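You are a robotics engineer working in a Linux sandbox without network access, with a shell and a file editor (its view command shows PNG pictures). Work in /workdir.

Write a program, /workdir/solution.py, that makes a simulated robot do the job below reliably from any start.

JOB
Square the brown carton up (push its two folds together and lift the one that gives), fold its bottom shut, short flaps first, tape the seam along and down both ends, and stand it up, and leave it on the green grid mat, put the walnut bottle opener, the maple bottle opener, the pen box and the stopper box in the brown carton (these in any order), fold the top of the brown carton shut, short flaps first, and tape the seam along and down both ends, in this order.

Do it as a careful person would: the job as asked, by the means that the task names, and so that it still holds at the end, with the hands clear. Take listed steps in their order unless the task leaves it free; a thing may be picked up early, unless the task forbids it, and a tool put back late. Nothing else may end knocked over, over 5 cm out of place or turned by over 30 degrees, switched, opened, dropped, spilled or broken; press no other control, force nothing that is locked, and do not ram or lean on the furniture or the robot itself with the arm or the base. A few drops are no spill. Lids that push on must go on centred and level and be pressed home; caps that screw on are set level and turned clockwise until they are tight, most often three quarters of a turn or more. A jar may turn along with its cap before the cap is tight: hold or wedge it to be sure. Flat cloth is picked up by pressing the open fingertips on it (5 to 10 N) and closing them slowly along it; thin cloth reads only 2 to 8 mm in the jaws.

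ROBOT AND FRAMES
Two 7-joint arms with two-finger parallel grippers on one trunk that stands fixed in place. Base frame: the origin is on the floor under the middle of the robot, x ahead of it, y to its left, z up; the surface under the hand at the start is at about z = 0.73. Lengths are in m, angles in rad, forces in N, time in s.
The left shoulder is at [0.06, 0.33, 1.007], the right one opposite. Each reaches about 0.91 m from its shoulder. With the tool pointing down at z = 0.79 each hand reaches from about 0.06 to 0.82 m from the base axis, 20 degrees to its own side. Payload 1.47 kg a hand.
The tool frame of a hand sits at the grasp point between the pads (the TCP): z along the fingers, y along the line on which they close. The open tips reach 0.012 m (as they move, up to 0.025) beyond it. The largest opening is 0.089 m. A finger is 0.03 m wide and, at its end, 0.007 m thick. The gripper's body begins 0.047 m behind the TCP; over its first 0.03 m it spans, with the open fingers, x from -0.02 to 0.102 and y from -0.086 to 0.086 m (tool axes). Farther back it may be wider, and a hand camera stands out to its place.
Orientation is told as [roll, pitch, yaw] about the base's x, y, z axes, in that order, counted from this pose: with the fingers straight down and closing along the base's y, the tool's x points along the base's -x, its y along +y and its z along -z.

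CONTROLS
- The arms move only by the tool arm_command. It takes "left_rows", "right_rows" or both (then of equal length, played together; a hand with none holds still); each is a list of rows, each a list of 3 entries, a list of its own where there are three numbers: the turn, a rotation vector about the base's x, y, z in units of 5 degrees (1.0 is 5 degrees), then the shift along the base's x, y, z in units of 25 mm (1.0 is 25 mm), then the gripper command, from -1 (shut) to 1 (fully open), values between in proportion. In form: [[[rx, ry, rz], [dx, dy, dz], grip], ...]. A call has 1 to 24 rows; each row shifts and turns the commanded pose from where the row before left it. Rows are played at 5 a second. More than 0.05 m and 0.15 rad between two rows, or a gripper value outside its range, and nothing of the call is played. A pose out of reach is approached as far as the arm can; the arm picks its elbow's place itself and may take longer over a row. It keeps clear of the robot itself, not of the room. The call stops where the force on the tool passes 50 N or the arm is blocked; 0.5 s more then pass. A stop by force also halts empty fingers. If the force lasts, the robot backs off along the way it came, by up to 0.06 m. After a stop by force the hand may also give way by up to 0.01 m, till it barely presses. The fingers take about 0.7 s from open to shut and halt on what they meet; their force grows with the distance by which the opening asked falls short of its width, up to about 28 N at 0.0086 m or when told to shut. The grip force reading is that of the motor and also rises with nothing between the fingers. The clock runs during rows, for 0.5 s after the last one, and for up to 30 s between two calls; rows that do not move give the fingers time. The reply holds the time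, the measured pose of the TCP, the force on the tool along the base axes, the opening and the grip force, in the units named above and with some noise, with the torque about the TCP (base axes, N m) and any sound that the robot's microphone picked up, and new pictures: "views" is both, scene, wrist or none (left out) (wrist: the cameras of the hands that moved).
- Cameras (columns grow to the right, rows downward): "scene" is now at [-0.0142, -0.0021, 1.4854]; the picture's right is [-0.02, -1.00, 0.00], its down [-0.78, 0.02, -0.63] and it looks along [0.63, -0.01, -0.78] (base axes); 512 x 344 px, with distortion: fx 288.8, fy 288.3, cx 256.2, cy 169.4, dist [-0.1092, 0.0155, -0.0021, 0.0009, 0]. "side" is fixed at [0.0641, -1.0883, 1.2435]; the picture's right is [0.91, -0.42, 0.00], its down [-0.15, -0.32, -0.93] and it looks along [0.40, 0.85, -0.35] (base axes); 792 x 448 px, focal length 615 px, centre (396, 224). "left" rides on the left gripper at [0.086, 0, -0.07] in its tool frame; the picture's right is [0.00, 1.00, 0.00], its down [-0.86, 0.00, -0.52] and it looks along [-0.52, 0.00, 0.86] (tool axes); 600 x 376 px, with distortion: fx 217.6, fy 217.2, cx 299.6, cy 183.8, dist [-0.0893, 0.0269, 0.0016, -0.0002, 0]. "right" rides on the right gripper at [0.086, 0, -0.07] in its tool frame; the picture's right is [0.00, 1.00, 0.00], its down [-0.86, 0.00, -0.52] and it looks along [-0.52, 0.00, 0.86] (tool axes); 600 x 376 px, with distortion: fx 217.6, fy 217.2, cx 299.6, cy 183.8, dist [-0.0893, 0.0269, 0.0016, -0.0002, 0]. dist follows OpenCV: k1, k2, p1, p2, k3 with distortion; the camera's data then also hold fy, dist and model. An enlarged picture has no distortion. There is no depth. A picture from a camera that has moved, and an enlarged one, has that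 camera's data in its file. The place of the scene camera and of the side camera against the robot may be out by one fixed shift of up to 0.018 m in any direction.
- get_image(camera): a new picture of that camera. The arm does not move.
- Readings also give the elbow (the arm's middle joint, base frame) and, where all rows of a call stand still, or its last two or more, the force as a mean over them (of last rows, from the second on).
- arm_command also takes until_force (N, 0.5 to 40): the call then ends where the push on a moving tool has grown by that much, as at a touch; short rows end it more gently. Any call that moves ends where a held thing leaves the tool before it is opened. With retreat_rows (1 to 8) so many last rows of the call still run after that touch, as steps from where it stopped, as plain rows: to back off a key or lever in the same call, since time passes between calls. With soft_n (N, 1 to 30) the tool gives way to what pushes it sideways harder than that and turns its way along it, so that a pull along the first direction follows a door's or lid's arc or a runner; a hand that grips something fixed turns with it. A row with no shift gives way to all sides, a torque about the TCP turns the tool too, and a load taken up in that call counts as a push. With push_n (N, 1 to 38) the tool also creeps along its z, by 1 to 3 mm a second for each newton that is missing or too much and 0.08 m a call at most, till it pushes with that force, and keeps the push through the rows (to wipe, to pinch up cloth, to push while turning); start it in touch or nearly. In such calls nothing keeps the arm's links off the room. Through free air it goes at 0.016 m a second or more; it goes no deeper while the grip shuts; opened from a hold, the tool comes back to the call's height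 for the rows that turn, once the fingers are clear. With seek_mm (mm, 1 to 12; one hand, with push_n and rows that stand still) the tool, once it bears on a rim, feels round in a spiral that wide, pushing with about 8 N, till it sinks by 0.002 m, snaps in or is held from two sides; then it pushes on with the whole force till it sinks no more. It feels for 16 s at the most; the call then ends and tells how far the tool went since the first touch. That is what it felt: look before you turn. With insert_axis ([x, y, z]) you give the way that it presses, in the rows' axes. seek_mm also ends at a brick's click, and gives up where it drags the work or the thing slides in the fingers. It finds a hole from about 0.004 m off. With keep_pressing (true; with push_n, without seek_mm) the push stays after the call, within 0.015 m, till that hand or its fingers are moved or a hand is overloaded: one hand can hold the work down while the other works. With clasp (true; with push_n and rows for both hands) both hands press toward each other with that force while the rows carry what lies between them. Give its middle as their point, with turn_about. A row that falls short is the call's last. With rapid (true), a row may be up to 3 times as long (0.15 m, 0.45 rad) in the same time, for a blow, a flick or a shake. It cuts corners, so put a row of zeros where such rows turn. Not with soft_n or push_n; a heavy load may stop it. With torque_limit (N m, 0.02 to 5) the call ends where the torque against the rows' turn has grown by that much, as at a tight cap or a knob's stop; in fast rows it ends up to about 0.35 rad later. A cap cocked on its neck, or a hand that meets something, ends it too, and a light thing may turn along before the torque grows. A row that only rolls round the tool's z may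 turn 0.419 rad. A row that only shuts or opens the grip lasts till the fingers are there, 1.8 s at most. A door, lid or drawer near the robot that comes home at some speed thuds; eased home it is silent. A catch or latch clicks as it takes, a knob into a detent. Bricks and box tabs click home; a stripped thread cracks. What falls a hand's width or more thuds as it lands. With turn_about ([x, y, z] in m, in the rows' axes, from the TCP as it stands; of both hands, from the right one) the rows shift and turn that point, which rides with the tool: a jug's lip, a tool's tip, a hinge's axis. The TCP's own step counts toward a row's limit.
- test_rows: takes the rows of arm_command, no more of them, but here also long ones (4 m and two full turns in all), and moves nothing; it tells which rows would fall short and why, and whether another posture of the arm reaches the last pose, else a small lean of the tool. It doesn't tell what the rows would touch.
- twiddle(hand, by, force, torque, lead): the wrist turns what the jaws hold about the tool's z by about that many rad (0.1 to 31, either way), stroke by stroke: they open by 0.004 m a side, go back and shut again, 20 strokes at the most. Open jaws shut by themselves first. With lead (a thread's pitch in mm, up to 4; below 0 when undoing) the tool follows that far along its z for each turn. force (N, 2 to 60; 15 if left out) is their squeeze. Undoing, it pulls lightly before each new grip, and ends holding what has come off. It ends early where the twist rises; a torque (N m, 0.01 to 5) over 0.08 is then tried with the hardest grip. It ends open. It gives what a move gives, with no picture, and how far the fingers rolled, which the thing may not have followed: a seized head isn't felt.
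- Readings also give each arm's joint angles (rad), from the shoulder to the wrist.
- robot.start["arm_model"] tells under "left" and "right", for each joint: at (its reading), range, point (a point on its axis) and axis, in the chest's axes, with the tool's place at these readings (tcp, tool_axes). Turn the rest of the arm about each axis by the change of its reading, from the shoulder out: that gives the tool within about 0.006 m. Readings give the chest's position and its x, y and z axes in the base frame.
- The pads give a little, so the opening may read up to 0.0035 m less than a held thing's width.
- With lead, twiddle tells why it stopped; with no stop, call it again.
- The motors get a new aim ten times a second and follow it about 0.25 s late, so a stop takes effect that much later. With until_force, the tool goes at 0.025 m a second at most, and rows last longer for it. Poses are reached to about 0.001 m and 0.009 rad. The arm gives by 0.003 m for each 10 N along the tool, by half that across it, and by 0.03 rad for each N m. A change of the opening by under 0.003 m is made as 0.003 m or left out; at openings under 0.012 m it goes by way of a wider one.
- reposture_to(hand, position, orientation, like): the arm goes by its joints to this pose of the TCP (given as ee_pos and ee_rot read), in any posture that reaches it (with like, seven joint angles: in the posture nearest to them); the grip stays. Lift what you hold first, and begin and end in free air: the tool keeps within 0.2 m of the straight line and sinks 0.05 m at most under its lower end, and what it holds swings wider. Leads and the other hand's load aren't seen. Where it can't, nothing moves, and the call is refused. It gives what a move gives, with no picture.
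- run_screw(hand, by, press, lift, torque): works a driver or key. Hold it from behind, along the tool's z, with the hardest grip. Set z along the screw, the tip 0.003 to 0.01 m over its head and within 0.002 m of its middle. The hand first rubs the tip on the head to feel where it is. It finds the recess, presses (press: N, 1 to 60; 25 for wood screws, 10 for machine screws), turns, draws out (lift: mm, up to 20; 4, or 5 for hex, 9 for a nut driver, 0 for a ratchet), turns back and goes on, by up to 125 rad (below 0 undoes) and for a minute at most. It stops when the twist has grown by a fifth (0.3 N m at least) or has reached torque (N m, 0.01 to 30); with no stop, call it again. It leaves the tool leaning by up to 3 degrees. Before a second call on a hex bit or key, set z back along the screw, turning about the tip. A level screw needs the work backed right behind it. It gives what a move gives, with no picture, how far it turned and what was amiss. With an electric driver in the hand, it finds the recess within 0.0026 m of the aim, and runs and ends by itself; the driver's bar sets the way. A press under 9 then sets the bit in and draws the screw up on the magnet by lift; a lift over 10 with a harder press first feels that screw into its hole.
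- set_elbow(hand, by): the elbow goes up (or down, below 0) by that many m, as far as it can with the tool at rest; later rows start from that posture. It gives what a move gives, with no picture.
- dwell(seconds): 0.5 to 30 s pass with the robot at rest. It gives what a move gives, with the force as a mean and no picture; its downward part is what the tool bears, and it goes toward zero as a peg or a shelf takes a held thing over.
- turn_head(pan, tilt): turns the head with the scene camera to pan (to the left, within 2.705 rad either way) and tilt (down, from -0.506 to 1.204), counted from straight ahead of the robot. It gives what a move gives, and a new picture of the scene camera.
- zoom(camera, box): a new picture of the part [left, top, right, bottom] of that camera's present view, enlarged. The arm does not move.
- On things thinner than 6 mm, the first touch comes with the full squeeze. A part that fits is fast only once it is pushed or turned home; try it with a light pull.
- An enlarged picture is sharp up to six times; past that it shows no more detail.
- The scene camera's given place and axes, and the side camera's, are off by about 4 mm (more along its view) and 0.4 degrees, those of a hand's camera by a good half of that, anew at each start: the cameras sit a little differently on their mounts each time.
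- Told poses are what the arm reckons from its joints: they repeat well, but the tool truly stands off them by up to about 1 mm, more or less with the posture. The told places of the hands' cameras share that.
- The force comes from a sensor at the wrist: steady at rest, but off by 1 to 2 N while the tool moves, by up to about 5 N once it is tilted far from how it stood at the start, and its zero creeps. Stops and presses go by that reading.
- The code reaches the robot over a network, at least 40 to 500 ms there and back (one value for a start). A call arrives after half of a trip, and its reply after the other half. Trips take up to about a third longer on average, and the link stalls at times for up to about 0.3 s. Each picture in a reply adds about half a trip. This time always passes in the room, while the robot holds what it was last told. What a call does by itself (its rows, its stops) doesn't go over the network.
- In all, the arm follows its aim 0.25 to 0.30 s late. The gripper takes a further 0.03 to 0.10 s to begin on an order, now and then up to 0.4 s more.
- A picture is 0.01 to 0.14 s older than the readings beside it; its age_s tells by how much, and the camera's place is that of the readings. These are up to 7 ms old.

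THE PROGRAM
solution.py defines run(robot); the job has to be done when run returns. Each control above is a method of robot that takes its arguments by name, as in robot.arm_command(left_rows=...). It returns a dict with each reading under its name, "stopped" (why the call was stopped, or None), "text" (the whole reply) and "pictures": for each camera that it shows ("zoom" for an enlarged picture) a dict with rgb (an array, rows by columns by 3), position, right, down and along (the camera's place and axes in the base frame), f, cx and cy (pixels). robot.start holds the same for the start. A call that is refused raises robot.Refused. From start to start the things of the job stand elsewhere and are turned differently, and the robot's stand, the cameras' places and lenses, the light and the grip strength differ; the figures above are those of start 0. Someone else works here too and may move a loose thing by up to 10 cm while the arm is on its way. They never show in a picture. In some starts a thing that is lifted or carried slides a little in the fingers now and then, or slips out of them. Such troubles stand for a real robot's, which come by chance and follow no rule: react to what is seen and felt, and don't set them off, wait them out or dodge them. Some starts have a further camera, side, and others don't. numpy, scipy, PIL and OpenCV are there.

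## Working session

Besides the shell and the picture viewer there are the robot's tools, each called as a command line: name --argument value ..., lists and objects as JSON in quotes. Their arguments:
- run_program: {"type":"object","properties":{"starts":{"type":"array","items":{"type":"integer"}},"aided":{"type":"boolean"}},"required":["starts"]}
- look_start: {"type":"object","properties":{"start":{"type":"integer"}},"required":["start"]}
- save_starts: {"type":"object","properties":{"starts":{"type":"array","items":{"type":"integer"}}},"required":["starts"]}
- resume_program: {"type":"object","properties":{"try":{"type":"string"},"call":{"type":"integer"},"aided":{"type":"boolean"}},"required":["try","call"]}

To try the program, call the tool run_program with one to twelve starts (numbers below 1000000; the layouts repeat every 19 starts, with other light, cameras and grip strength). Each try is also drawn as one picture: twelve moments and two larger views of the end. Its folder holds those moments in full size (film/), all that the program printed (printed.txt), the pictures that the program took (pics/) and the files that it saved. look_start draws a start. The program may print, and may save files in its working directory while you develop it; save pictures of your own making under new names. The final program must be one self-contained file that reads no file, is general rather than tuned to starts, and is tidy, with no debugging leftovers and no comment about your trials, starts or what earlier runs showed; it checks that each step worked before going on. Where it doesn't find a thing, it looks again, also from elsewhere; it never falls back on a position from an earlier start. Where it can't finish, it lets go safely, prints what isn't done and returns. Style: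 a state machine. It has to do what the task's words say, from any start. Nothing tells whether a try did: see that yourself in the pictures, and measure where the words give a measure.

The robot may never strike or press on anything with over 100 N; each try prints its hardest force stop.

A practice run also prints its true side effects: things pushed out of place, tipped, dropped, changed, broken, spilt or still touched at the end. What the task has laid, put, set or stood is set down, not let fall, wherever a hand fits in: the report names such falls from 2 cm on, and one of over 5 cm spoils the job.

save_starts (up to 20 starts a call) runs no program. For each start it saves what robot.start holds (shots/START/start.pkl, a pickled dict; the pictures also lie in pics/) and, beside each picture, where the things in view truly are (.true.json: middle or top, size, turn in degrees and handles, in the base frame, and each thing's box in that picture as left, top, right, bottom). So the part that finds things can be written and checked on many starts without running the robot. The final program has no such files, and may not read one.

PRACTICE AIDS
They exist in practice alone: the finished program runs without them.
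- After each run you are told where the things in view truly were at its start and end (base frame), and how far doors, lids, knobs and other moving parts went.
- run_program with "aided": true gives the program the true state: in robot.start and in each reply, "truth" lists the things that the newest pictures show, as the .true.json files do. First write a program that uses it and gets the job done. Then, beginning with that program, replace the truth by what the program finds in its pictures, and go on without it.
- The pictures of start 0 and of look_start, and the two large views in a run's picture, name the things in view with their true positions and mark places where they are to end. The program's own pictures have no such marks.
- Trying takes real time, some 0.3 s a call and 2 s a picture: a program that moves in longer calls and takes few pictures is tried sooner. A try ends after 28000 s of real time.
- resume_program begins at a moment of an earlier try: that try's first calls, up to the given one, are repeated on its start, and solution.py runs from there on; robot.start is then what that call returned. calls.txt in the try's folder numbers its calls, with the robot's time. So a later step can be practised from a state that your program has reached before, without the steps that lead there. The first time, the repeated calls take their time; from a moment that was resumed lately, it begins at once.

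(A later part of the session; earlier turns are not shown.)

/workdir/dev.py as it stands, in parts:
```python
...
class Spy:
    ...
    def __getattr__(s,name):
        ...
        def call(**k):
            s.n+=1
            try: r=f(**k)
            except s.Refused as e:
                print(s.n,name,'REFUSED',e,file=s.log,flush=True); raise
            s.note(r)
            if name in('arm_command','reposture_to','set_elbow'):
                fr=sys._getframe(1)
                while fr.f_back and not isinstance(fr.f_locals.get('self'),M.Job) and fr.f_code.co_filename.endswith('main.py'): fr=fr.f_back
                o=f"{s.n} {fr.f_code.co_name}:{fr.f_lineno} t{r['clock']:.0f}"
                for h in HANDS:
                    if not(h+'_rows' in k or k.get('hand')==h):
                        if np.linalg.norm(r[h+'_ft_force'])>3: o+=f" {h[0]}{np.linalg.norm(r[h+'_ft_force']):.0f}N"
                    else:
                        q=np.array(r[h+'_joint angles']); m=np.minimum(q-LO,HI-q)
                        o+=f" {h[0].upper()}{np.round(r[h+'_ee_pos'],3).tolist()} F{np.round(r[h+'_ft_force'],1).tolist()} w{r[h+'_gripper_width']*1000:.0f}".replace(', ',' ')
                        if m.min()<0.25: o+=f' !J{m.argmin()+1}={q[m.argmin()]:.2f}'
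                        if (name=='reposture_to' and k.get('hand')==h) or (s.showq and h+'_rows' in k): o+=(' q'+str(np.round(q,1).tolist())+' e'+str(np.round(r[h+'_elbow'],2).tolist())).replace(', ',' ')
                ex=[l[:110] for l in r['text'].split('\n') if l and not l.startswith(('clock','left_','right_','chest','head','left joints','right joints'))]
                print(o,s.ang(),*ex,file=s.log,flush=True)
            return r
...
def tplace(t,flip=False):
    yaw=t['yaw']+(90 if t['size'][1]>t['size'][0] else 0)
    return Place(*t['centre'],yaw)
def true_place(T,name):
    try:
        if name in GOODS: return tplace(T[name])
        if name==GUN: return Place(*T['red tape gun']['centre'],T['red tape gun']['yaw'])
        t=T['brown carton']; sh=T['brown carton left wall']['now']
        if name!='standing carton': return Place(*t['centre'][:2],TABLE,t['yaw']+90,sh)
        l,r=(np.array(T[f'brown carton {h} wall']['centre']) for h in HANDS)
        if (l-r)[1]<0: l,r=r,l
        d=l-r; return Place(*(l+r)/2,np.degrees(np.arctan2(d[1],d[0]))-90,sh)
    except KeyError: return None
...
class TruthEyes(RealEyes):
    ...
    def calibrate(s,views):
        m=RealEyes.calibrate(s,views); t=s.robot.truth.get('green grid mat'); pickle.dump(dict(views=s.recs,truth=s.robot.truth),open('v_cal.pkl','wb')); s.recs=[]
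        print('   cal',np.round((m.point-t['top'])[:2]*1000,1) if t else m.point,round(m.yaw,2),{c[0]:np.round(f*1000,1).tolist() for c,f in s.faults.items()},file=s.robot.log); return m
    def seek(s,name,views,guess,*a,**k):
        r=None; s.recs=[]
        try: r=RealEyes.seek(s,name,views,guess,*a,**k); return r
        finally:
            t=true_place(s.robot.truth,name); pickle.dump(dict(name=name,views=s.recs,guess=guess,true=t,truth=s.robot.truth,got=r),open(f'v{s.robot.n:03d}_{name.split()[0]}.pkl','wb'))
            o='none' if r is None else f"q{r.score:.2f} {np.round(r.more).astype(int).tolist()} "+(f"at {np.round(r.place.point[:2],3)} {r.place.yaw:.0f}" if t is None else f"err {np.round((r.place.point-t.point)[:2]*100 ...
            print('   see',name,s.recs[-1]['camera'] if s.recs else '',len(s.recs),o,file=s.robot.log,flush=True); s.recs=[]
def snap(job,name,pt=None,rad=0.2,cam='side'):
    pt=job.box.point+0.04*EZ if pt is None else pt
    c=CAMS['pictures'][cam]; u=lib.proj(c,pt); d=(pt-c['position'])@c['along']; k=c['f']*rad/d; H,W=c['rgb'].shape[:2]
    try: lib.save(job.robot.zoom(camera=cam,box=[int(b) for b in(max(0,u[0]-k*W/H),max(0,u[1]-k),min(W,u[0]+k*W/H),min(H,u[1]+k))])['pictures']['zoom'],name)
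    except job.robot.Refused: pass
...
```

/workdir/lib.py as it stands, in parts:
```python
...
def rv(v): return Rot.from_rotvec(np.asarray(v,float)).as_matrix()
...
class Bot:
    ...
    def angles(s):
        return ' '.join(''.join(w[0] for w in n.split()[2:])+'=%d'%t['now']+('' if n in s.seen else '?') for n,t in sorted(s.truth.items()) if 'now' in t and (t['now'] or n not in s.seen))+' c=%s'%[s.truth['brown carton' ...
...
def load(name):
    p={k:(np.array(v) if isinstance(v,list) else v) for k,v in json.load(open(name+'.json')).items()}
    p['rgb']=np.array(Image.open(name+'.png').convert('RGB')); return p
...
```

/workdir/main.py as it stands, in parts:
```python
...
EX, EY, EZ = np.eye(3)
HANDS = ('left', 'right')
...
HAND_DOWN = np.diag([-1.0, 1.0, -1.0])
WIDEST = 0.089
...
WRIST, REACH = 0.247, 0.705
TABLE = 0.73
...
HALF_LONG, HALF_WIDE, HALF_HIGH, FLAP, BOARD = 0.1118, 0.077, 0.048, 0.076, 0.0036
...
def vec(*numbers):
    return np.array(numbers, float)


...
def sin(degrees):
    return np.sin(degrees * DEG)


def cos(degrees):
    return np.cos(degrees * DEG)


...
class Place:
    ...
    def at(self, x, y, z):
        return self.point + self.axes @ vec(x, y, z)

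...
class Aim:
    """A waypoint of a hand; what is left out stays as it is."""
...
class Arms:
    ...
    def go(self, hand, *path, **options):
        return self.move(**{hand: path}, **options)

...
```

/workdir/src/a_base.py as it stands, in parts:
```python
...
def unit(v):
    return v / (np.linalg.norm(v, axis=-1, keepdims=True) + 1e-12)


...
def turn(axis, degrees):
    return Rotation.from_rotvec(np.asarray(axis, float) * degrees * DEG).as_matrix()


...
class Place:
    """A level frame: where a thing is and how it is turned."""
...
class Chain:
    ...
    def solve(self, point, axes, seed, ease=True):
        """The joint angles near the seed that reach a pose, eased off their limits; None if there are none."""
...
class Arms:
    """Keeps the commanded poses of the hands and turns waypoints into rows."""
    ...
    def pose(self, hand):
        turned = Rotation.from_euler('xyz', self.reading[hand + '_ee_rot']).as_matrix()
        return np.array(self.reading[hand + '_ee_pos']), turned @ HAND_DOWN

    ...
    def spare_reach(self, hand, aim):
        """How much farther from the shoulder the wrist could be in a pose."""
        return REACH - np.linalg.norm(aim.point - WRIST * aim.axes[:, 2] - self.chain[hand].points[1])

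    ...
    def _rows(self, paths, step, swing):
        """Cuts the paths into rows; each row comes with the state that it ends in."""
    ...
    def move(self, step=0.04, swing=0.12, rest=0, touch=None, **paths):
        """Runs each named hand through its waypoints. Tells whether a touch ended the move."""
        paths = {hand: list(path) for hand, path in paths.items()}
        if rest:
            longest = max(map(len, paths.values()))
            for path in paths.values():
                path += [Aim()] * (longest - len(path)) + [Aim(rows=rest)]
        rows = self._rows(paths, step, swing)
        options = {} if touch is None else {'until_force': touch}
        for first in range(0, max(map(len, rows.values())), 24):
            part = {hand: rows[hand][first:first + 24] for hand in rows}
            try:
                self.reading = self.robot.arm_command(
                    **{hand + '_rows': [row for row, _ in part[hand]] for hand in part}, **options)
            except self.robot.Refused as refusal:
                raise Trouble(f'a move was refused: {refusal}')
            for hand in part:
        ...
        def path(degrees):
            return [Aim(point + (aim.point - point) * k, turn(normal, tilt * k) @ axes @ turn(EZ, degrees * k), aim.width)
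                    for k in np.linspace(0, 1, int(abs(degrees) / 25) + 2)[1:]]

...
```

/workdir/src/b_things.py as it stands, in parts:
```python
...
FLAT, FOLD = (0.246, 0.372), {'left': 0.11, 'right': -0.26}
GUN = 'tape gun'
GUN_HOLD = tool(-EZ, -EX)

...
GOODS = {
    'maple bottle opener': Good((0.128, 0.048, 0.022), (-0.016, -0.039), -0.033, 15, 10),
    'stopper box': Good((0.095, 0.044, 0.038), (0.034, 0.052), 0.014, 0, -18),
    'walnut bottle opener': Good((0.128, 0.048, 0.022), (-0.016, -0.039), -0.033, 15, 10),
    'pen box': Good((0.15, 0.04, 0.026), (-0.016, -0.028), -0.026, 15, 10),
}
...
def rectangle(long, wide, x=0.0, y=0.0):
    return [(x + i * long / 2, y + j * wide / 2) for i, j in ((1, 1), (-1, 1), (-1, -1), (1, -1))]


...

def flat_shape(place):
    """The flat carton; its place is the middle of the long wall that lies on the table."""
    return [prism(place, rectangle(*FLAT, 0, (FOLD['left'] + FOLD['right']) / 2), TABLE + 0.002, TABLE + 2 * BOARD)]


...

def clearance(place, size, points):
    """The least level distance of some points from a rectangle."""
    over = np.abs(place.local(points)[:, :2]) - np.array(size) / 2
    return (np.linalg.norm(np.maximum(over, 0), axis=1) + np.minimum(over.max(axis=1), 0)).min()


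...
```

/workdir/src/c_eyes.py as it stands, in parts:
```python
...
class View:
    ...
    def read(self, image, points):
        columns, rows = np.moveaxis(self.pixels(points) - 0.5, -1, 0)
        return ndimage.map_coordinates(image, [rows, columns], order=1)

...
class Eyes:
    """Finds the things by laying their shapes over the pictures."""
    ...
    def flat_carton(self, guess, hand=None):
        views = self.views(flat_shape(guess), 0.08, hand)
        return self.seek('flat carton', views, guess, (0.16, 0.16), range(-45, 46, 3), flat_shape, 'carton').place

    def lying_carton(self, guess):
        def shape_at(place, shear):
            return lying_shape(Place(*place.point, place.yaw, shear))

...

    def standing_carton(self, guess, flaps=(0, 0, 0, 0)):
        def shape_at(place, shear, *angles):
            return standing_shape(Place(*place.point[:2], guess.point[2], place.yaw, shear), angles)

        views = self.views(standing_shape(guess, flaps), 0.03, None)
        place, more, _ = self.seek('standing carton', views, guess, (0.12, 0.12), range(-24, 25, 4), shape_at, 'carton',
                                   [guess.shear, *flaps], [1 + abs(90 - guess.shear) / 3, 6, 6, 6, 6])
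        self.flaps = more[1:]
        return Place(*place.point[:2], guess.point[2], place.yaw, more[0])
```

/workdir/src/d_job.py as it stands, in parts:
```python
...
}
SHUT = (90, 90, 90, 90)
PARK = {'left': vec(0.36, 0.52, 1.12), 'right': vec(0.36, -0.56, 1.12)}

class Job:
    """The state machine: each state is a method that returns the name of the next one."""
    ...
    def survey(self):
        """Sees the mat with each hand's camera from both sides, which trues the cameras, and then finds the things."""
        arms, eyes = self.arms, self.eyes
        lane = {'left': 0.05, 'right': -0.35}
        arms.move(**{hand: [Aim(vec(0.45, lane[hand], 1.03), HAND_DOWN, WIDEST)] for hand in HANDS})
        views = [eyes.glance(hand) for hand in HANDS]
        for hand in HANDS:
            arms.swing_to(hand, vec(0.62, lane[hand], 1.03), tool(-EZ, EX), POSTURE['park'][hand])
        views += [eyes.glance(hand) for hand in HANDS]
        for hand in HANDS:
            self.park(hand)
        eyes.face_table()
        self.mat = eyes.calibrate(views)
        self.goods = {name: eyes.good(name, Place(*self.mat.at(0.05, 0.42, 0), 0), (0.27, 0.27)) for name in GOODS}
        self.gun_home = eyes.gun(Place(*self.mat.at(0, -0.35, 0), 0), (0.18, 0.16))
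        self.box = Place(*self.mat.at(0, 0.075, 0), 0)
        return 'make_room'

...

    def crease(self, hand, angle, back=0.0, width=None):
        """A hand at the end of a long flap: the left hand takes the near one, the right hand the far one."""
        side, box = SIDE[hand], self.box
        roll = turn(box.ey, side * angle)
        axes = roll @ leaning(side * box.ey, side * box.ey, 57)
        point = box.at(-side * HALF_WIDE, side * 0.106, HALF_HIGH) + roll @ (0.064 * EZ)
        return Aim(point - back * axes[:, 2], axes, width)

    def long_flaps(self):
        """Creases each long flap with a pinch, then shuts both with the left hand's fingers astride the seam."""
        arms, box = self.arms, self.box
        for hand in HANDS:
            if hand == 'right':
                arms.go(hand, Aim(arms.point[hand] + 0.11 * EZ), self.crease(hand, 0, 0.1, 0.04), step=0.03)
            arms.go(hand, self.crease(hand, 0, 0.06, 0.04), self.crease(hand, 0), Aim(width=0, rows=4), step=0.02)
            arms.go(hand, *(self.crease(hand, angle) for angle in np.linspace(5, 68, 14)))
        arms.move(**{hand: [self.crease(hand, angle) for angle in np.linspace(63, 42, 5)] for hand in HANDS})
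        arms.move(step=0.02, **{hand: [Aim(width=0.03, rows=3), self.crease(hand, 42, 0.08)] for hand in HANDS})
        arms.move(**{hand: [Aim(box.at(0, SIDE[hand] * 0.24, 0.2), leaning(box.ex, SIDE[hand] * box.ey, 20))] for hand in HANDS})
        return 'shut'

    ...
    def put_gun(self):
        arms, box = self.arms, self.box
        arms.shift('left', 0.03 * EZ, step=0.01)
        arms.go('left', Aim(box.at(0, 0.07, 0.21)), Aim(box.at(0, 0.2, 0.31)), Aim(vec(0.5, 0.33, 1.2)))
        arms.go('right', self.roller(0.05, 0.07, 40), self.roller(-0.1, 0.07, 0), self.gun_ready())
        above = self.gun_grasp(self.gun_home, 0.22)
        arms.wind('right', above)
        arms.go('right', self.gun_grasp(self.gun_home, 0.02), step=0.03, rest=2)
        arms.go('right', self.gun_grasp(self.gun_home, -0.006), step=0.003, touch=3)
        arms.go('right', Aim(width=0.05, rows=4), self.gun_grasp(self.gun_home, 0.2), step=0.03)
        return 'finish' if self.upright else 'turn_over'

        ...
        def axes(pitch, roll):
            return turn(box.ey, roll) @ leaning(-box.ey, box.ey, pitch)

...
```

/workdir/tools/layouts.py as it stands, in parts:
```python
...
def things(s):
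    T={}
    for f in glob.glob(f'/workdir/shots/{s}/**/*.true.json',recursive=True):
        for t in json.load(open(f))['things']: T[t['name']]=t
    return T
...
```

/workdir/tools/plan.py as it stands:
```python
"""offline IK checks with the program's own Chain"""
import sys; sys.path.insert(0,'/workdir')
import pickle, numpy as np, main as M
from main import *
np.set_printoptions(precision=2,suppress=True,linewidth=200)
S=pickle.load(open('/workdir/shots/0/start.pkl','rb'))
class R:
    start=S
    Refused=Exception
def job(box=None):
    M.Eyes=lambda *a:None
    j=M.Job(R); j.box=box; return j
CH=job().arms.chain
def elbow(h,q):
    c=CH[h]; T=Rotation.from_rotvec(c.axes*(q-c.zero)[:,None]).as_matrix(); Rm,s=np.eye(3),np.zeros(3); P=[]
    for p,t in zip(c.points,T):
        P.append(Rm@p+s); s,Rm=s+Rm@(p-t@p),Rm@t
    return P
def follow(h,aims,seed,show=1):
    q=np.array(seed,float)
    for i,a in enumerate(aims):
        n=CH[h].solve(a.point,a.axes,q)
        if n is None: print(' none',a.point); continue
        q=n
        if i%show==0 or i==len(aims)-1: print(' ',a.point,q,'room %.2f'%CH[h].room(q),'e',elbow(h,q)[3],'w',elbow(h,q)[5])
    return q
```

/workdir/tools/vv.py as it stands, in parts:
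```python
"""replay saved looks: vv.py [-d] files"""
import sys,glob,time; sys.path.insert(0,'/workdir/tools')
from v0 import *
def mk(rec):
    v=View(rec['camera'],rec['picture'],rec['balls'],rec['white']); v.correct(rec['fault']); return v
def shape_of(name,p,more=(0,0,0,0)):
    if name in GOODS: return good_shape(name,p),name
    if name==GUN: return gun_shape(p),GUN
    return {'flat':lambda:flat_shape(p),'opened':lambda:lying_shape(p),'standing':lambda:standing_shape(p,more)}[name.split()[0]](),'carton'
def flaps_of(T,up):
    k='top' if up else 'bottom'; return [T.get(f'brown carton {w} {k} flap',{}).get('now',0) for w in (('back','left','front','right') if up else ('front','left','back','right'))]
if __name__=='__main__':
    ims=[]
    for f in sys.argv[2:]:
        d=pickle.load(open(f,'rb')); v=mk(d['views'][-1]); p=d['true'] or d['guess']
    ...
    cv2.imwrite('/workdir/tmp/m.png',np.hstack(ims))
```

```bash
cd /workdir && sed -i 's/    M.Eyes=lambda \*a:None\n//; /M.Eyes=lambda/d' tools/plan.py; tools/py tools/vv.py 520 $(ls runs/044_start2/v*flat.pkl | tail -2) runs/044_start7/v*opened.pkl; cat > tmp/r.py <<'EOF'
import sys; sys.path.insert(0,'/workdir/tools')
from plan import *
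for x in(0.53,0.55,0.57,0.598):
  for z in(0.854,0.78):
    for y in(-0.19,-0.10):
        j=job(Place(x,y,z,15)); print(x,y,z,[round(j.arms.spare_reach('right',j.crease('right',a,b)),3) for a,b in((0,.1),(0,.06),(0,0),(68,0),(42,.08))],[round(j.arms.spare_reach('left',j.crease('left',a,b)),3) for a,b in((0,.06),(0,0),(68,0),(42,.08))])
EOF
tools/py tmp/r.py; grep -h -A12 "== long_flaps" runs/041_start0/log.txt runs/034_start0/log.txt | cut -c1-120 | head -12
```

```text
0.53 -0.19 0.854 [np.float64(0.005), np.float64(0.027), np.float64(0.057), np.float64(0.218), np.float64(0.154)] [np.float64(0.328), np.float64(0.3), np.float64(0.177), np.float64(0.227)]
0.53 -0.1 0.854 [np.float64(0.028), np.float64(0.046), np.float64(0.071), np.float64(0.245), np.float64(0.188)] [np.float64(0.364), np.float64(0.345), np.float64(0.202), np.float64(0.243)]
0.53 -0.19 0.78 [np.float64(0.016), np.float64(0.037), np.float64(0.063), np.float64(0.208), np.float64(0.159)] [np.float64(0.346), np.float64(0.311), np.float64(0.167), np.float64(0.233)]
0.53 -0.1 0.78 [np.float64(0.04), np.float64(0.057), np.float64(0.077), np.float64(0.235), np.float64(0.193)] [np.float64(0.384), np.float64(0.357), np.float64(0.192), np.float64(0.25)]
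0.55 -0.19 0.854 [np.float64(-0.014), np.float64(0.008), np.float64(0.038), np.float64(0.199), np.float64(0.136)] [np.float64(0.311), np.float64(0.284), np.float64(0.158), np.float64(0.208)]
0.55 -0.1 0.854 [np.float64(0.009), np.float64(0.027), np.float64(0.051), np.float64(0.226), np.float64(0.169)] [np.float64(0.346), np.float64(0.328), np.float64(0.182), np.float64(0.224)]
0.55 -0.19 0.78 [np.float64(-0.002), np.float64(0.018), np.float64(0.044), np.float64(0.19), np.float64(0.141)] [np.float64(0.329), np.float64(0.294), np.float64(0.149), np.float64(0.214)]
0.55 -0.1 0.78 [np.float64(0.021), np.float64(0.037), np.float64(0.057), np.float64(0.216), np.float64(0.174)] [np.float64(0.365), np.float64(0.339), np.float64(0.173), np.float64(0.23)]
0.57 -0.19 0.854 [np.float64(-0.032), np.float64(-0.011), np.float64(0.018), np.float64(0.181), np.float64(0.118)] [np.float64(0.295), np.float64(0.268), np.float64(0.139), np.float64(0.189)]
0.57 -0.1 0.854 [np.float64(-0.01), np.float64(0.008), np.float64(0.031), np.float64(0.206), np.float64(0.15)] [np.float64(0.328), np.float64(0.31), np.float64(0.163), np.float64(0.204)]
0.57 -0.19 0.78 [np.float64(-0.021), np.float64(-0.002), np.float64(0.024), np.float64(0.171), np.float64(0.123)] [np.float64(0.311), np.float64(0.278), np.float64(0.13), np.float64(0.194)]
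0.57 -0.1 0.78 [np.float64(0.001), np.float64(0.017), np.float64(0.037), np.float64(0.196), np.float64(0.155)] [np.float64(0.346), np.float64(0.321), np.float64(0.153), np.float64(0.21)]
0.598 -0.19 0.854 [np.float64(-0.059), np.float64(-0.038), np.float64(-0.009), np.float64(0.155), np.float64(0.093)] [np.float64(0.271), np.float64(0.245), np.float64(0.113), np.float64(0.162)]
0.598 -0.1 0.854 [np.float64(-0.037), np.float64(-0.02), np.float64(0.003), np.float64(0.179), np.float64(0.124)] [np.float64(0.302), np.float64(0.285), np.float64(0.135), np.float64(0.177)]
0.598 -0.19 0.78 [np.float64(-0.048), np.float64(-0.029), np.float64(-0.003), np.float64(0.146), np.float64(0.097)] [np.float64(0.287), np.float64(0.254), np.float64(0.104), np.float64(0.167)]
0.598 -0.1 0.78 [np.float64(-0.026), np.float64(-0.01), np.float64(0.009), np.float64(0.17), np.float64(0.128)] [np.float64(0.319), np.float64(0.295), np.float64(0.126), np.float64(0.182)]
== long_flaps
214 long_flaps:497 t555 L[0.447 -0.067 0.892] F[0.8 -0.3 0.0] w4 q[-0.6 0.8 1.3 2.5 -0.1 -0.3 2.2] e[0.27 0.42 1.2] r4N 
215 long_flaps:498 t559 L[0.504 -0.052 0.853] F[0.5 -0.6 0.1] w4 q[-0.7 1.4 1.3 1.9 0.1 0.6 2.5] e[0.32 0.48 1.03] r5N b
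216 long_flaps:496 t564 R[0.672 -0.313 0.947] F[0.2 1.2 0.2] w40 q[-0.2 1.0 -0.1 0.9 0.9 1.9 1.0] e[0.32 -0.4 1.13] bb90
217 long_flaps:497 t567 R[0.65 -0.232 0.891] F[-1.2 1.4 -0.3] w4 q[-0.1 0.8 -0.1 1.3 0.9 1.6 0.9] e[0.31 -0.36 1.17] bb8
218 long_flaps:498 t571 R[0.593 -0.247 0.852] F[-0.4 1.0 2.5] w4 q[-0.3 0.6 -0.0 2.0 1.5 1.4 -0.7] e[0.26 -0.39 1.22] bb
219 long_flaps:499 t573 L[0.488 -0.056 0.876] F[-0.7 -0.2 0.1] w4 q[-0.7 1.2 1.3 2.2 0.0 0.3 2.4] e[0.3 0.48 1.09] R[0.6
220 long_flaps:500 t576 L[0.5 0.016 0.909] F[-0.4 0.0 -0.3] w30 q[-1.0 1.2 1.4 2.2 0.0 0.5 2.4] e[0.26 0.52 1.11] R[0.59
221 long_flaps:501 t581 L[0.488 0.082 0.98] F[-0.3 0.6 -0.3] w30 q[-1.1 0.9 1.8 2.1 -0.8 1.1 1.3] e[0.22 0.5 1.19] R[0.6
== shut
224 shut:514 t587 L[0.531 -0.08 0.935] F[-0.4 0.1 -0.3] w89 q[-0.6 1.3 1.6 1.9 -1.3 0.8 0.0] e[0.32 0.45 1.08] bb89 bt35
225 shut:516 t592 L[0.53 -0.074 0.859] F[0.1 -1.9 9.2] w41 q[-0.6 1.4 1.4 2.0 -1.5 0.7 0.1] e[0.33 0.45 1.05] bb90 bt87 
```

View /workdir/tmp/m.png

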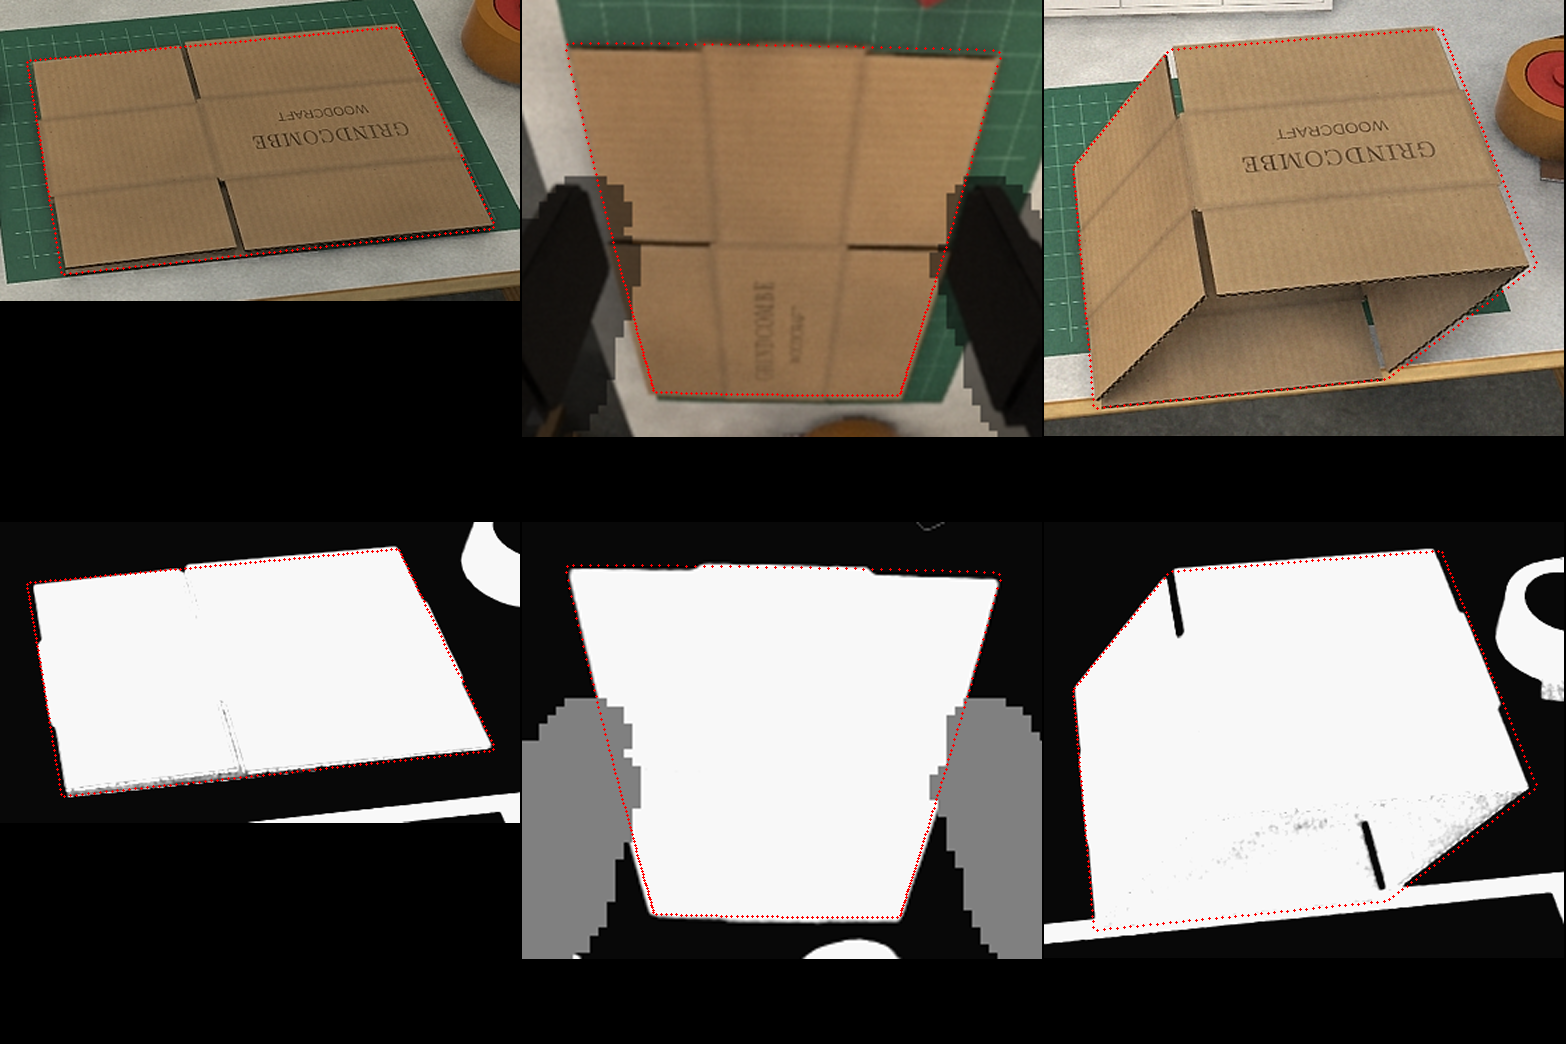

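```bash
cd /workdir && python3 - <<'EOF'
p='/workdir/src/b_things.py'; s=open(p).read()
a=s.index("def flat_shape"); b=s.index("def clearance")
s=s[:a]+'''def carton_shape(middle, axes, shear, flaps):
    """The carton's walls and its eight flaps. The near, left, far and right upper ones are folded in by some angles."""
    inner = np.array(rectangle(-0.15, -0.22))[[0, 3, 2, 1]] @ [[sin(shear), -cos(shear), 0], EY]
    walls, bodies = [], []
    for first, last, high, angle in zip(inner, np.roll(inner, -1, axis=0), (0.048, 0.044) * 2, flaps):
        along = unit(last - first)
        inward = vec(along[1], -along[0], 0)
        board = np.array([first, last, last - BOARD * inward, first - BOARD * inward])
        walls += [board + high * EZ, board - high * EZ]
        board = board + 0.003 * np.outer([1, -1, -1, 1], along)
        for hinge, way in ((high, cos(angle) * EZ + sin(angle) * inward), (-high, -EZ)):
            bodies.append(np.vstack([board, board + FLAP * way]) + hinge * EZ)
    return [middle + body @ axes.T for body in (np.vstack(walls), *bodies)]


def lying_shape(place):
    """The carton on one of its long walls; its place is under the middle of that wall."""
    middle = place.at(0, -0.075 * cos(place.shear), BOARD + 0.075 * sin(place.shear))
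    return carton_shape(middle, np.column_stack([EZ, place.ey, -place.ex]), place.shear, OPEN)


def standing_shape(place, flaps):
    """The carton on its lower flaps, or on its bottom if it stands too low for that."""
    shape = carton_shape(place.point, place.axes, place.shear, flaps)
    return shape if place.point[2] > TABLE + 2 * HALF_HIGH else shape[:1] + shape[1::2]


'''+s[b:]
s=s.replace("GUN = 'tape gun'\n","OPEN, SHUT = (0, 0, 0, 0), (90, 90, 90, 90)\nGUN = 'tape gun'\n")
open(p,'w').write(s)
p='/workdir/src/c_eyes.py'; s=open(p).read()
s=s.replace("""        views = self.views(flat_shape(guess), 0.08, hand)
        return self.seek('flat carton', views, guess, (0.16, 0.16), range(-45, 46, 3), flat_shape, 'carton').place
""","""        def shape_at(place):
            return lying_shape(Place(*place.point, place.yaw, 2))

        views = self.views(shape_at(guess), 0.08, hand)
        return self.seek('flat carton', views, guess, (0.16, 0.16), range(-45, 46, 3), shape_at, 'carton').place
""").replace("flaps=(0, 0, 0, 0)","flaps=OPEN")
open(p,'w').write(s)
p='/workdir/src/d_job.py'; s=open(p).read()
s=s.replace("SHUT = (90, 90, 90, 90)\n","")
s=s.replace("def crease(self, hand, angle, back=0.0, width=None):","def crease(self, hand, angle, back=0.0, lift=0.0, width=None):")
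s=s.replace("return Aim(point - back * axes[:, 2], axes, width)","return Aim(point - back * axes[:, 2] + lift * EZ, axes, width)")
s=s.replace("""            if hand == 'right':
                arms.go(hand, Aim(arms.point[hand] + 0.11 * EZ), self.crease(hand, 0, 0.1, 0.04), step=0.03)
            arms.go(hand, self.crease(hand, 0, 0.06, 0.04), self.crease(hand, 0), Aim(width=0, rows=4), step=0.02)
            arms.go(hand, *(self.crease(hand, angle) for angle in np.linspace(5, 68, 14)))
""","""            if hand == 'right':
                arms.go(hand, Aim(arms.point[hand] + 0.11 * EZ), self.crease(hand, 18, 0.0, 0.06, 0.07), step=0.03)
            arms.go(hand, self.crease(hand, 18, 0.015, 0.05, 0.07), self.crease(hand, 18), Aim(width=0, rows=5), step=0.02)
            arms.go(hand, *(self.crease(hand, angle) for angle in np.linspace(22, 68, 11)))
""")
open(p,'w').write(s)
EOF
python3 tools/build.py
sed -i "s/'flat':lambda:flat_shape(p)/'flat':lambda:lying_shape(Place(*p.point,p.yaw,2))/" tools/vv.py
cat > tools/rv.py <<'EOF'
"""re-run the finders on saved looks: rv.py files"""
import sys; sys.path.insert(0,'/workdir/tools')
from vv import *
def rerun(f):
    d=pickle.load(open(f,'rb')); e=M.Eyes(None,None); V=[mk(r) for r in d['views']]; n=d['name']; g=d['guess']; t=d['true']; got=[]
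    e.views=lambda *a:[(lambda v=v:v) for v in V]; loc=e.locate
    def locate(*a):
        r=loc(*a); got.append(r); return r
    e.locate=locate; t0=time.time(); first=int(f.split('/')[-1][1:4])<20
    try:
        if n in GOODS: e.good(n,g,(.27,.27) if first else (.12,.12))
        elif n==GUN: e.gun(g,(.18,.16) if first else (.12,.12))
        elif n=='flat carton': e.flat_carton(g)
        elif n=='opened carton': e.lying_carton(g)
        else:
            fl=flaps_of(d['truth'],g.point[2]<0.8); e.standing_carton(g,SHUT if min(fl)>70 else (37,50,37,50) if max(fl)>25 else OPEN)
    except Trouble: pass
    r=got[-1]; o='none' if r is None else f"q{r.score:.2f} {np.round(r.more).astype(int).tolist()} "+(f"at {np.round(r.place.point[:2],3)} {r.place.yaw:.0f}" if t is None else f"err {np.round((r.place.point-t.point)[:2]*1000,1)} {(r.place.yaw-t.yaw+90)%180-90:.1f} sh{t.shear:.0f}")
    print(f[5:-4],V[0].camera[0],o,f'{time.time()-t0:.1f}s')
if __name__=='__main__':
    for f in sys.argv[1:]: rerun(f)
EOF
tools/py tools/rv.py runs/044*/v*{flat,opened,standing}.pkl
cat > tools/dry.py <<'EOF'
"""kinematic dry run: spare reach and wrist roll per state"""
import sys,json; sys.path.insert(0,'/workdir/tools')
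from layouts import things
from plan import *
from dev import tplace
import dev
class Fake:
    class Refused(Exception): pass
    def __init__(s,S):
        s.start=S; s.r={k:v for k,v in S.items() if k!='pictures'}; s.r.update(stopped=None,text='heard: rip snap'); s.pose={h:(np.array(S[h+'_ee_pos']),HAND_DOWN) for h in HANDS}; s.q={h:np.array(S[h+'_joint angles']) for h in HANDS}; s.bad={}; s.state=''
    def note(s,k,v):
        fr=sys._getframe(1)
        while not isinstance(fr.f_locals.get('self'),M.Job): fr=fr.f_back
        k=f'{s.state}:{fr.f_lineno} {k}'; s.bad[k]=min(s.bad.get(k,9),v)
    def put(s,h,p,R,seed=None):
        s.pose[h]=p,R; sp=REACH-np.linalg.norm(p-WRIST*R[:,2]-CH[h].points[1])
        if sp<0.008: s.note(h[0]+'reach',sp)
        q=CH[h].solve(p,R,s.q[h] if seed is None else np.array(seed),ease=seed is not None)
        if q is None:
            if sp>0.008: s.note(h[0]+'IK',0)
        else:
            s.q[h]=q; m=np.minimum(q-CH[h].low,CH[h].high-q)
            if m[6]<0.15: s.note(h[0]+'J7',m[6])
        s.r[h+'_ee_pos']=p; s.r[h+'_ee_rot']=Rotation.from_matrix(R@HAND_DOWN).as_euler('xyz'); s.r[h+'_joint angles']=s.q[h]
    def arm_command(s,**k):
        for h in HANDS:
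            p,R=s.pose[h]; rows=k.get(h+'_rows',[])
            for i,(t,d,g) in enumerate(rows):
                p=p+np.array(d)*0.025; R=turn(t,5)@R
                if i%3==2 or i==len(rows)-1: s.put(h,p,R)
                s.r[h+'_gripper_width']=(g+1)/2*WIDEST
            out=unit((s.pose[h][0]-s.pose[HANDS[h=='left']][0])); s.r[h+'_ft_force']=out*(s.n if s.state=='turn_over' else 0)
        s.n=getattr(s,'n',0)+3*(s.state=='turn_over'); s.r['stopped']='touch' if 'until_force' in k and s.state not in() and k['until_force']<4.5 else None
        return dict(s.r)
    def reposture_to(s,hand,position,orientation,like):
        s.put(hand,np.array(position),Rotation.from_euler('xyz',orientation).as_matrix()@HAND_DOWN,like); s.r['stopped']=None; return dict(s.r)
GUNS=json.load(open('/workdir/tools/guns.json'))
def dry(n):
    T=things(n); r=Fake(pickle.load(open(f'/workdir/shots/{n}/start.pkl','rb'))); r.n=0; m=T['green grid mat']['top']; t=T['brown carton']
    g=T.get('red tape gun') or (dict(centre=GUNS[str(n)][:3],yaw=GUNS[str(n)][3]) if str(n) in GUNS else dict(centre=[m[0]+.024,m[1]-.313,.759],yaw=5))
    class E:
        def __init__(s,*a): s.first=True
        def __getattr__(s,k): return lambda *a,**kw:None
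        def calibrate(s,v): return Place(*m,0)
        def good(s,name,guess,span=None,**k): return tplace(T[name]) if span else guess
        def gun(s,*a,**k): return Place(*g['centre'],g['yaw'])
        def flat_carton(s,guess,*a):
            if s.first: s.first=False; return Place(*t['centre'][:2],TABLE,t['yaw']+90)
            return getattr(j,'dry_goal',None) or guess
        def lying_carton(s,guess): return guess
        def standing_carton(s,guess,*a,**k): return guess
    M.Eyes=E; M.Arms.press=lambda s,*a:0.008; j=M.Job(r); st='survey'; seq=[]
    try:
        while st!='stop':
            r.state=st; old=st; st=getattr(j,st)()
            if old==st=='make_room': st='square'; seq.append('drag')
            if st=='fetch': seq.append('fetch '+j.waiting[0][:3])
    except Trouble as e: seq.append(f'TROUBLE {r.state} {e}')
    print(n,np.round(j.work.point[:2],3) if j.work else '',seq,'; '.join(f'{k} {v:.3f}' for k,v in r.bad.items()),flush=True)
if __name__=='__main__':
    for n in (list(map(int,sys.argv[1:])) or range(19)): dry(n)
EOF
echo '{"2":[0.662,-0.573,0.759,5]}' > tools/guns.json; time tools/py tools/dry.py
```

```text
044_start2/v017_flat s q0.86 [] err [ 1.3 -0.3] 0.0 sh2 0.6s
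044_start2/v027_flat s q0.89 [] err [ 0.5 -0.4] -0.2 sh2 0.6s
044_start2/v031_flat l q0.67 [] err [ 0.  -1.8] -0.3 sh2 0.5s
044_start7/v017_flat s q0.99 [] err [ 2.3 -0.8] 0.4 sh2 0.4s
044_start7/v027_flat s q0.98 [] err [ 2.2 -1.3] 0.6 sh2 0.4s
044_start7/v030_flat l q0.98 [] err [ 0.3 -3. ] 0.6 sh2 0.5s
044_start7/v048_opened s q0.79 [57] err [ 0.5 -0.9] 0.0 sh56 0.3s
044_start7/v056_standing s q0.90 [57, 0, 1, 0, -1] err [-3.2 -1.6] -2.4 sh57 0.3s
044_start7/v064_standing s q0.80 [90, -2, 0, -1, 0] err [ 2.3 -1.6] -0.2 sh89 0.4s
0 [ 0.55 -0.15] [] upend:864 lIK 0.000; upend:866 lIK 0.000; upend:867 lIK 0.000; first_end:998 rIK 0.000
1 [ 0.55 -0.15] [] upend:864 lreach 0.002; upend:866 lreach 0.005; down_end:1039 rIK 0.000
2 [ 0.598 -0.192] ['drag'] square:805 lreach -0.003; square:837 lreach -0.008; upend:864 lreach -0.061; upend:866 lreach -0.058; upend:867 lreach -0.022; overfold:882 lreach -0.037; overfold:883 lreach -0.031; overfold:889 lreach -0.012; overfold:891 lreach 0.001; long_flaps:947 rreach 0.001; last_end:1028 lreach -0.007; put_gun:1049 lreach -0.009; turn_over:1085 rreach -0.001; turn_over:1087 rreach 0.004; stow:1203 lreach -0.010; stow:1169 lreach -0.008; stow:1170 lreach -0.008; stow:1171 lreach -0.008; stow:1205 lreach -0.010; put_gun:1054 rJ7 0.095; put_gun:1055 rJ7 0.081; put_gun:1056 rJ7 0.081
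3 [ 0.55 -0.15] [] survey:736 rIK 0.000; upend:864 lIK 0.000; upend:866 lIK 0.000; upend:867 lIK 0.000; down_end:1039 rIK 0.000
4 [ 0.55 -0.1 ] [] survey:736 rJ7 0.018; upend:864 lIK 0.000; upend:866 lIK 0.000; upend:867 lIK 0.000; take_gun:987 rJ7 0.145; take_gun:989 rJ7 0.123; take_gun:990 rJ7 0.133; first_end:998 rIK 0.000; first_end:999 rIK 0.000; first_end:1000 rIK 0.000; first_end:1004 rIK 0.000; first_end:1009 rIK 0.000; first_end:1009 rJ7 0.067; put_gun:1051 rIK 0.000; put_gun:1051 rJ7 0.000; put_gun:1053 rJ7 0.041; put_gun:1054 rJ7 0.060; put_gun:1056 rJ7 0.000
5 [ 0.55 -0.15] [] upend:864 lreach 0.008; first_end:999 rIK 0.000; first_end:1000 rIK 0.000; first_end:1004 rIK 0.000; put_gun:1053 rIK 0.000; put_gun:1054 rIK 0.000; put_gun:1055 rIK 0.000; put_gun:1056 rIK 0.000
6 [ 0.55 -0.15] ['fetch sto'] upend:864 lreach -0.005; upend:866 lreach -0.002; put_gun:1054 rJ7 0.000; put_gun:1054 rIK 0.000; put_gun:1055 rIK 0.000; put_gun:1056 rIK 0.000; put_gun:1056 rJ7 0.009; stow:1202 lIK 0.000; stow:1203 lIK 0.000; stow:1169 lIK 0.000; stow:1170 lIK 0.000; stow:1171 lIK 0.000; stow:1205 lIK 0.000; down_end:1039 rIK 0.000
7 [ 0.598 -0.15 ] ['drag'] upend:864 lIK 0.000; upend:864 lreach -0.007; upend:866 lreach -0.004; upend:866 lIK 0.000; upend:867 lIK 0.000; put_gun:1053 rIK 0.000; put_gun:1056 rIK 0.000
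8 [ 0.55 -0.15] [] survey:736 lJ7 0.000; survey:736 lIK 0.000; upend:864 lIK 0.000; upend:866 lIK 0.000; upend:867 lIK 0.000; first_end:998 rIK 0.000
9 [ 0.55  -0.179] [] upend:864 lreach -0.023; upend:866 lreach -0.020; overfold:882 lreach -0.003; overfold:883 lreach 0.004
10 [ 0.528 -0.1  ] ['drag'] survey:736 lIK 0.000; survey:736 lJ7 0.000; survey:736 rJ7 0.144; survey:736 rIK 0.000; upend:864 lIK 0.000; upend:866 lIK 0.000; upend:867 lIK 0.000; take_gun:989 rJ7 0.073; take_gun:989 rIK 0.000; take_gun:990 rJ7 0.116; first_end:997 rJ7 0.112; first_end:999 rIK 0.000; first_end:1000 rIK 0.000; first_end:1004 rIK 0.000
11 [ 0.55 -0.1 ] [] survey:736 lJ7 0.000; survey:736 lIK 0.000; survey:736 rJ7 0.134; survey:736 rIK 0.000; upend:864 lIK 0.000; upend:866 lIK 0.000; upend:867 lIK 0.000; take_gun:987 rJ7 0.145; take_gun:989 rJ7 0.123; take_gun:990 rJ7 0.133; first_end:998 rIK 0.000; first_end:999 rIK 0.000; pick:1152 lreach 0.005; pick:1159 lreach 0.007; first_end:1000 rIK 0.000; first_end:1004 rIK 0.000; first_end:1009 rIK 0.000; first_end:1009 rJ7 0.067; put_gun:1051 rIK 0.000; put_gun:1051 rJ7 0.000; put_gun:1053 rJ7 0.041; put_gun:1054 rJ7 0.060; put_gun:1056 rJ7 0.000
12 [ 0.55 -0.17] ['fetch sto'] upend:864 lreach -0.015; upend:866 lreach -0.012; overfold:882 lreach 0.006
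13 [ 0.55 -0.15] ['fetch sto'] square:805 rIK 0.000; upend:864 lIK 0.000; upend:866 lIK 0.000; upend:867 lIK 0.000; first_end:998 rIK 0.000; first_end:998 rJ7 0.000; first_end:999 rIK 0.000; down_end:1034 rIK 0.000; down_end:1037 rIK 0.000
14 [ 0.55 -0.15] ['drag'] upend:864 lreach -0.001; upend:866 lreach 0.003; down_end:1039 rIK 0.000
15 [ 0.55 -0.15] ['fetch sto'] upend:864 lIK 0.000; upend:866 lIK 0.000; upend:867 lIK 0.000; first_end:998 rIK 0.000; put_gun:1054 rJ7 0.000; put_gun:1055 rJ7 0.000; put_gun:1056 rJ7 0.000
16 [ 0.55 -0.15] ['drag', 'fetch sto'] upend:864 lIK 0.000; upend:866 lIK 0.000; upend:867 lIK 0.000; stow:1202 lIK 0.000; stow:1203 lIK 0.000; stow:1169 lIK 0.000; stow:1170 lIK 0.000; stow:1171 lIK 0.000; stow:1205 lIK 0.000; pick:1152 lreach 0.005; pick:1159 lreach 0.006; first_end:999 rIK 0.000; first_end:1000 rIK 0.000; first_end:1004 rIK 0.000; put_gun:1053 rIK 0.000; put_gun:1054 rIK 0.000; put_gun:1055 rIK 0.000; put_gun:1056 rIK 0.000
17 [ 0.55  -0.165] [] square:805 rIK 0.000; upend:864 lreach -0.016; upend:866 lreach -0.012; overfold:882 lreach 0.006
18 [ 0.598 -0.15 ] ['fetch pen'] upend:864 lIK 0.000; upend:864 lreach -0.020; upend:866 lreach -0.016; upend:866 lIK 0.000; upend:867 lIK 0.000; first_end:998 rIK 0.000; first_end:998 rJ7 0.000; first_end:999 rIK 0.000; put_gun:1051 rIK 0.000; put_gun:1053 rIK 0.000; down_end:1034 rIK 0.000; down_end:1037 rIK 0.000; put_gun:1053 rJ7 0.142
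real	0m18.700s
user	0m18.802s
sys	0m0.084s
```

```bash
cd /workdir && cat > tmp/r.py <<'EOF'
import sys; sys.path.insert(0,'/workdir/tools')
from plan import *
m=pickle.load(open('runs/044_start7/m072_long_flaps.pkl','rb')); j=job(m['job']['box']); j.arms.point,j.arms.axes,j.arms.opening=m['arms']; q=np.array(m['reading']['right_joint angles']); print(q)
rows=j.arms._rows({'right':[Aim(j.arms.point['right']+0.11*EZ),j.crease('right',0,0.1)]},0.03,0.12)['right']
for i,(_,(p,R,w)) in enumerate(rows):
    n=CH['right'].solve(p,R,q,ease=False); q=q if n is None else n
    print(i+1,np.round(p,3),round(j.arms.spare_reach('right',Aim(p,R)),3),n)
print(CH['right'].low,CH['right'].high); P=np.array(elbow('right',np.zeros(7))); print(np.round(P,3).tolist())
EOF
tools/py tmp/r.py
```

```text
[ 0.25  0.43  0.09  1.63 -0.04  1.08  0.07]
1 [ 0.61 -0.15  0.94] 0.095 [ 0.25  0.41  0.09  1.59 -0.04  1.14  0.08]
2 [ 0.61 -0.15  0.96] 0.086 [ 0.25  0.39  0.09  1.54 -0.04  1.21  0.07]
3 [ 0.61 -0.15  0.99] 0.077 [ 0.25  0.38  0.09  1.47 -0.03  1.29  0.07]
4 [ 0.61 -0.15  1.02] 0.066 [ 0.25  0.38  0.09  1.4  -0.03  1.36  0.07]
5 [ 0.62 -0.16  1.02] 0.053 [0.22 0.44 0.08 1.3  0.02 1.45 0.11]
6 [ 0.63 -0.17  1.02] 0.041 [0.19 0.5  0.06 1.2  0.07 1.53 0.16]
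7 [ 0.64 -0.18  1.02] 0.029 [0.16 0.57 0.06 1.09 0.13 1.61 0.21]
8 [ 0.64 -0.19  1.02] 0.018 [0.13 0.65 0.05 0.97 0.18 1.7  0.27]
9 [ 0.65 -0.2   1.02] 0.008 [0.09 0.74 0.05 0.82 0.23 1.8  0.34]
10 [ 0.66 -0.21  1.02] -0.002 [0.05 0.87 0.05 0.61 0.28 1.91 0.42]
11 [ 0.66 -0.22  1.02] -0.011 None
12 [ 0.67 -0.23  1.02] -0.019 None
13 [ 0.68 -0.24  1.02] -0.026 None
14 [ 0.68 -0.25  1.02] -0.032 None
15 [ 0.69 -0.26  1.02] -0.037 None
16 [ 0.69 -0.27  1.02] -0.042 None
17 [ 0.7  -0.28  1.02] -0.045 None
18 [ 0.71 -0.29  1.02] -0.047 None
19 [ 0.71 -0.3   1.02] -0.049 None
20 [ 0.72 -0.31  1.02] -0.049 None
[-3.05 -2.02 -3.05 -0.05 -3.05 -1.66 -3.05] [3.05 2.06 3.05 3.16 3.05 3.11 3.05]
[[0.06, -0.33, 1.007], [0.06, -0.33, 1.007], [0.06, -0.33, 1.3], [0.113, -0.33, 1.3], [0.035, -0.33, 1.643], [0.035, -0.33, 1.643], [-0.041, -0.33, 1.74]]
```

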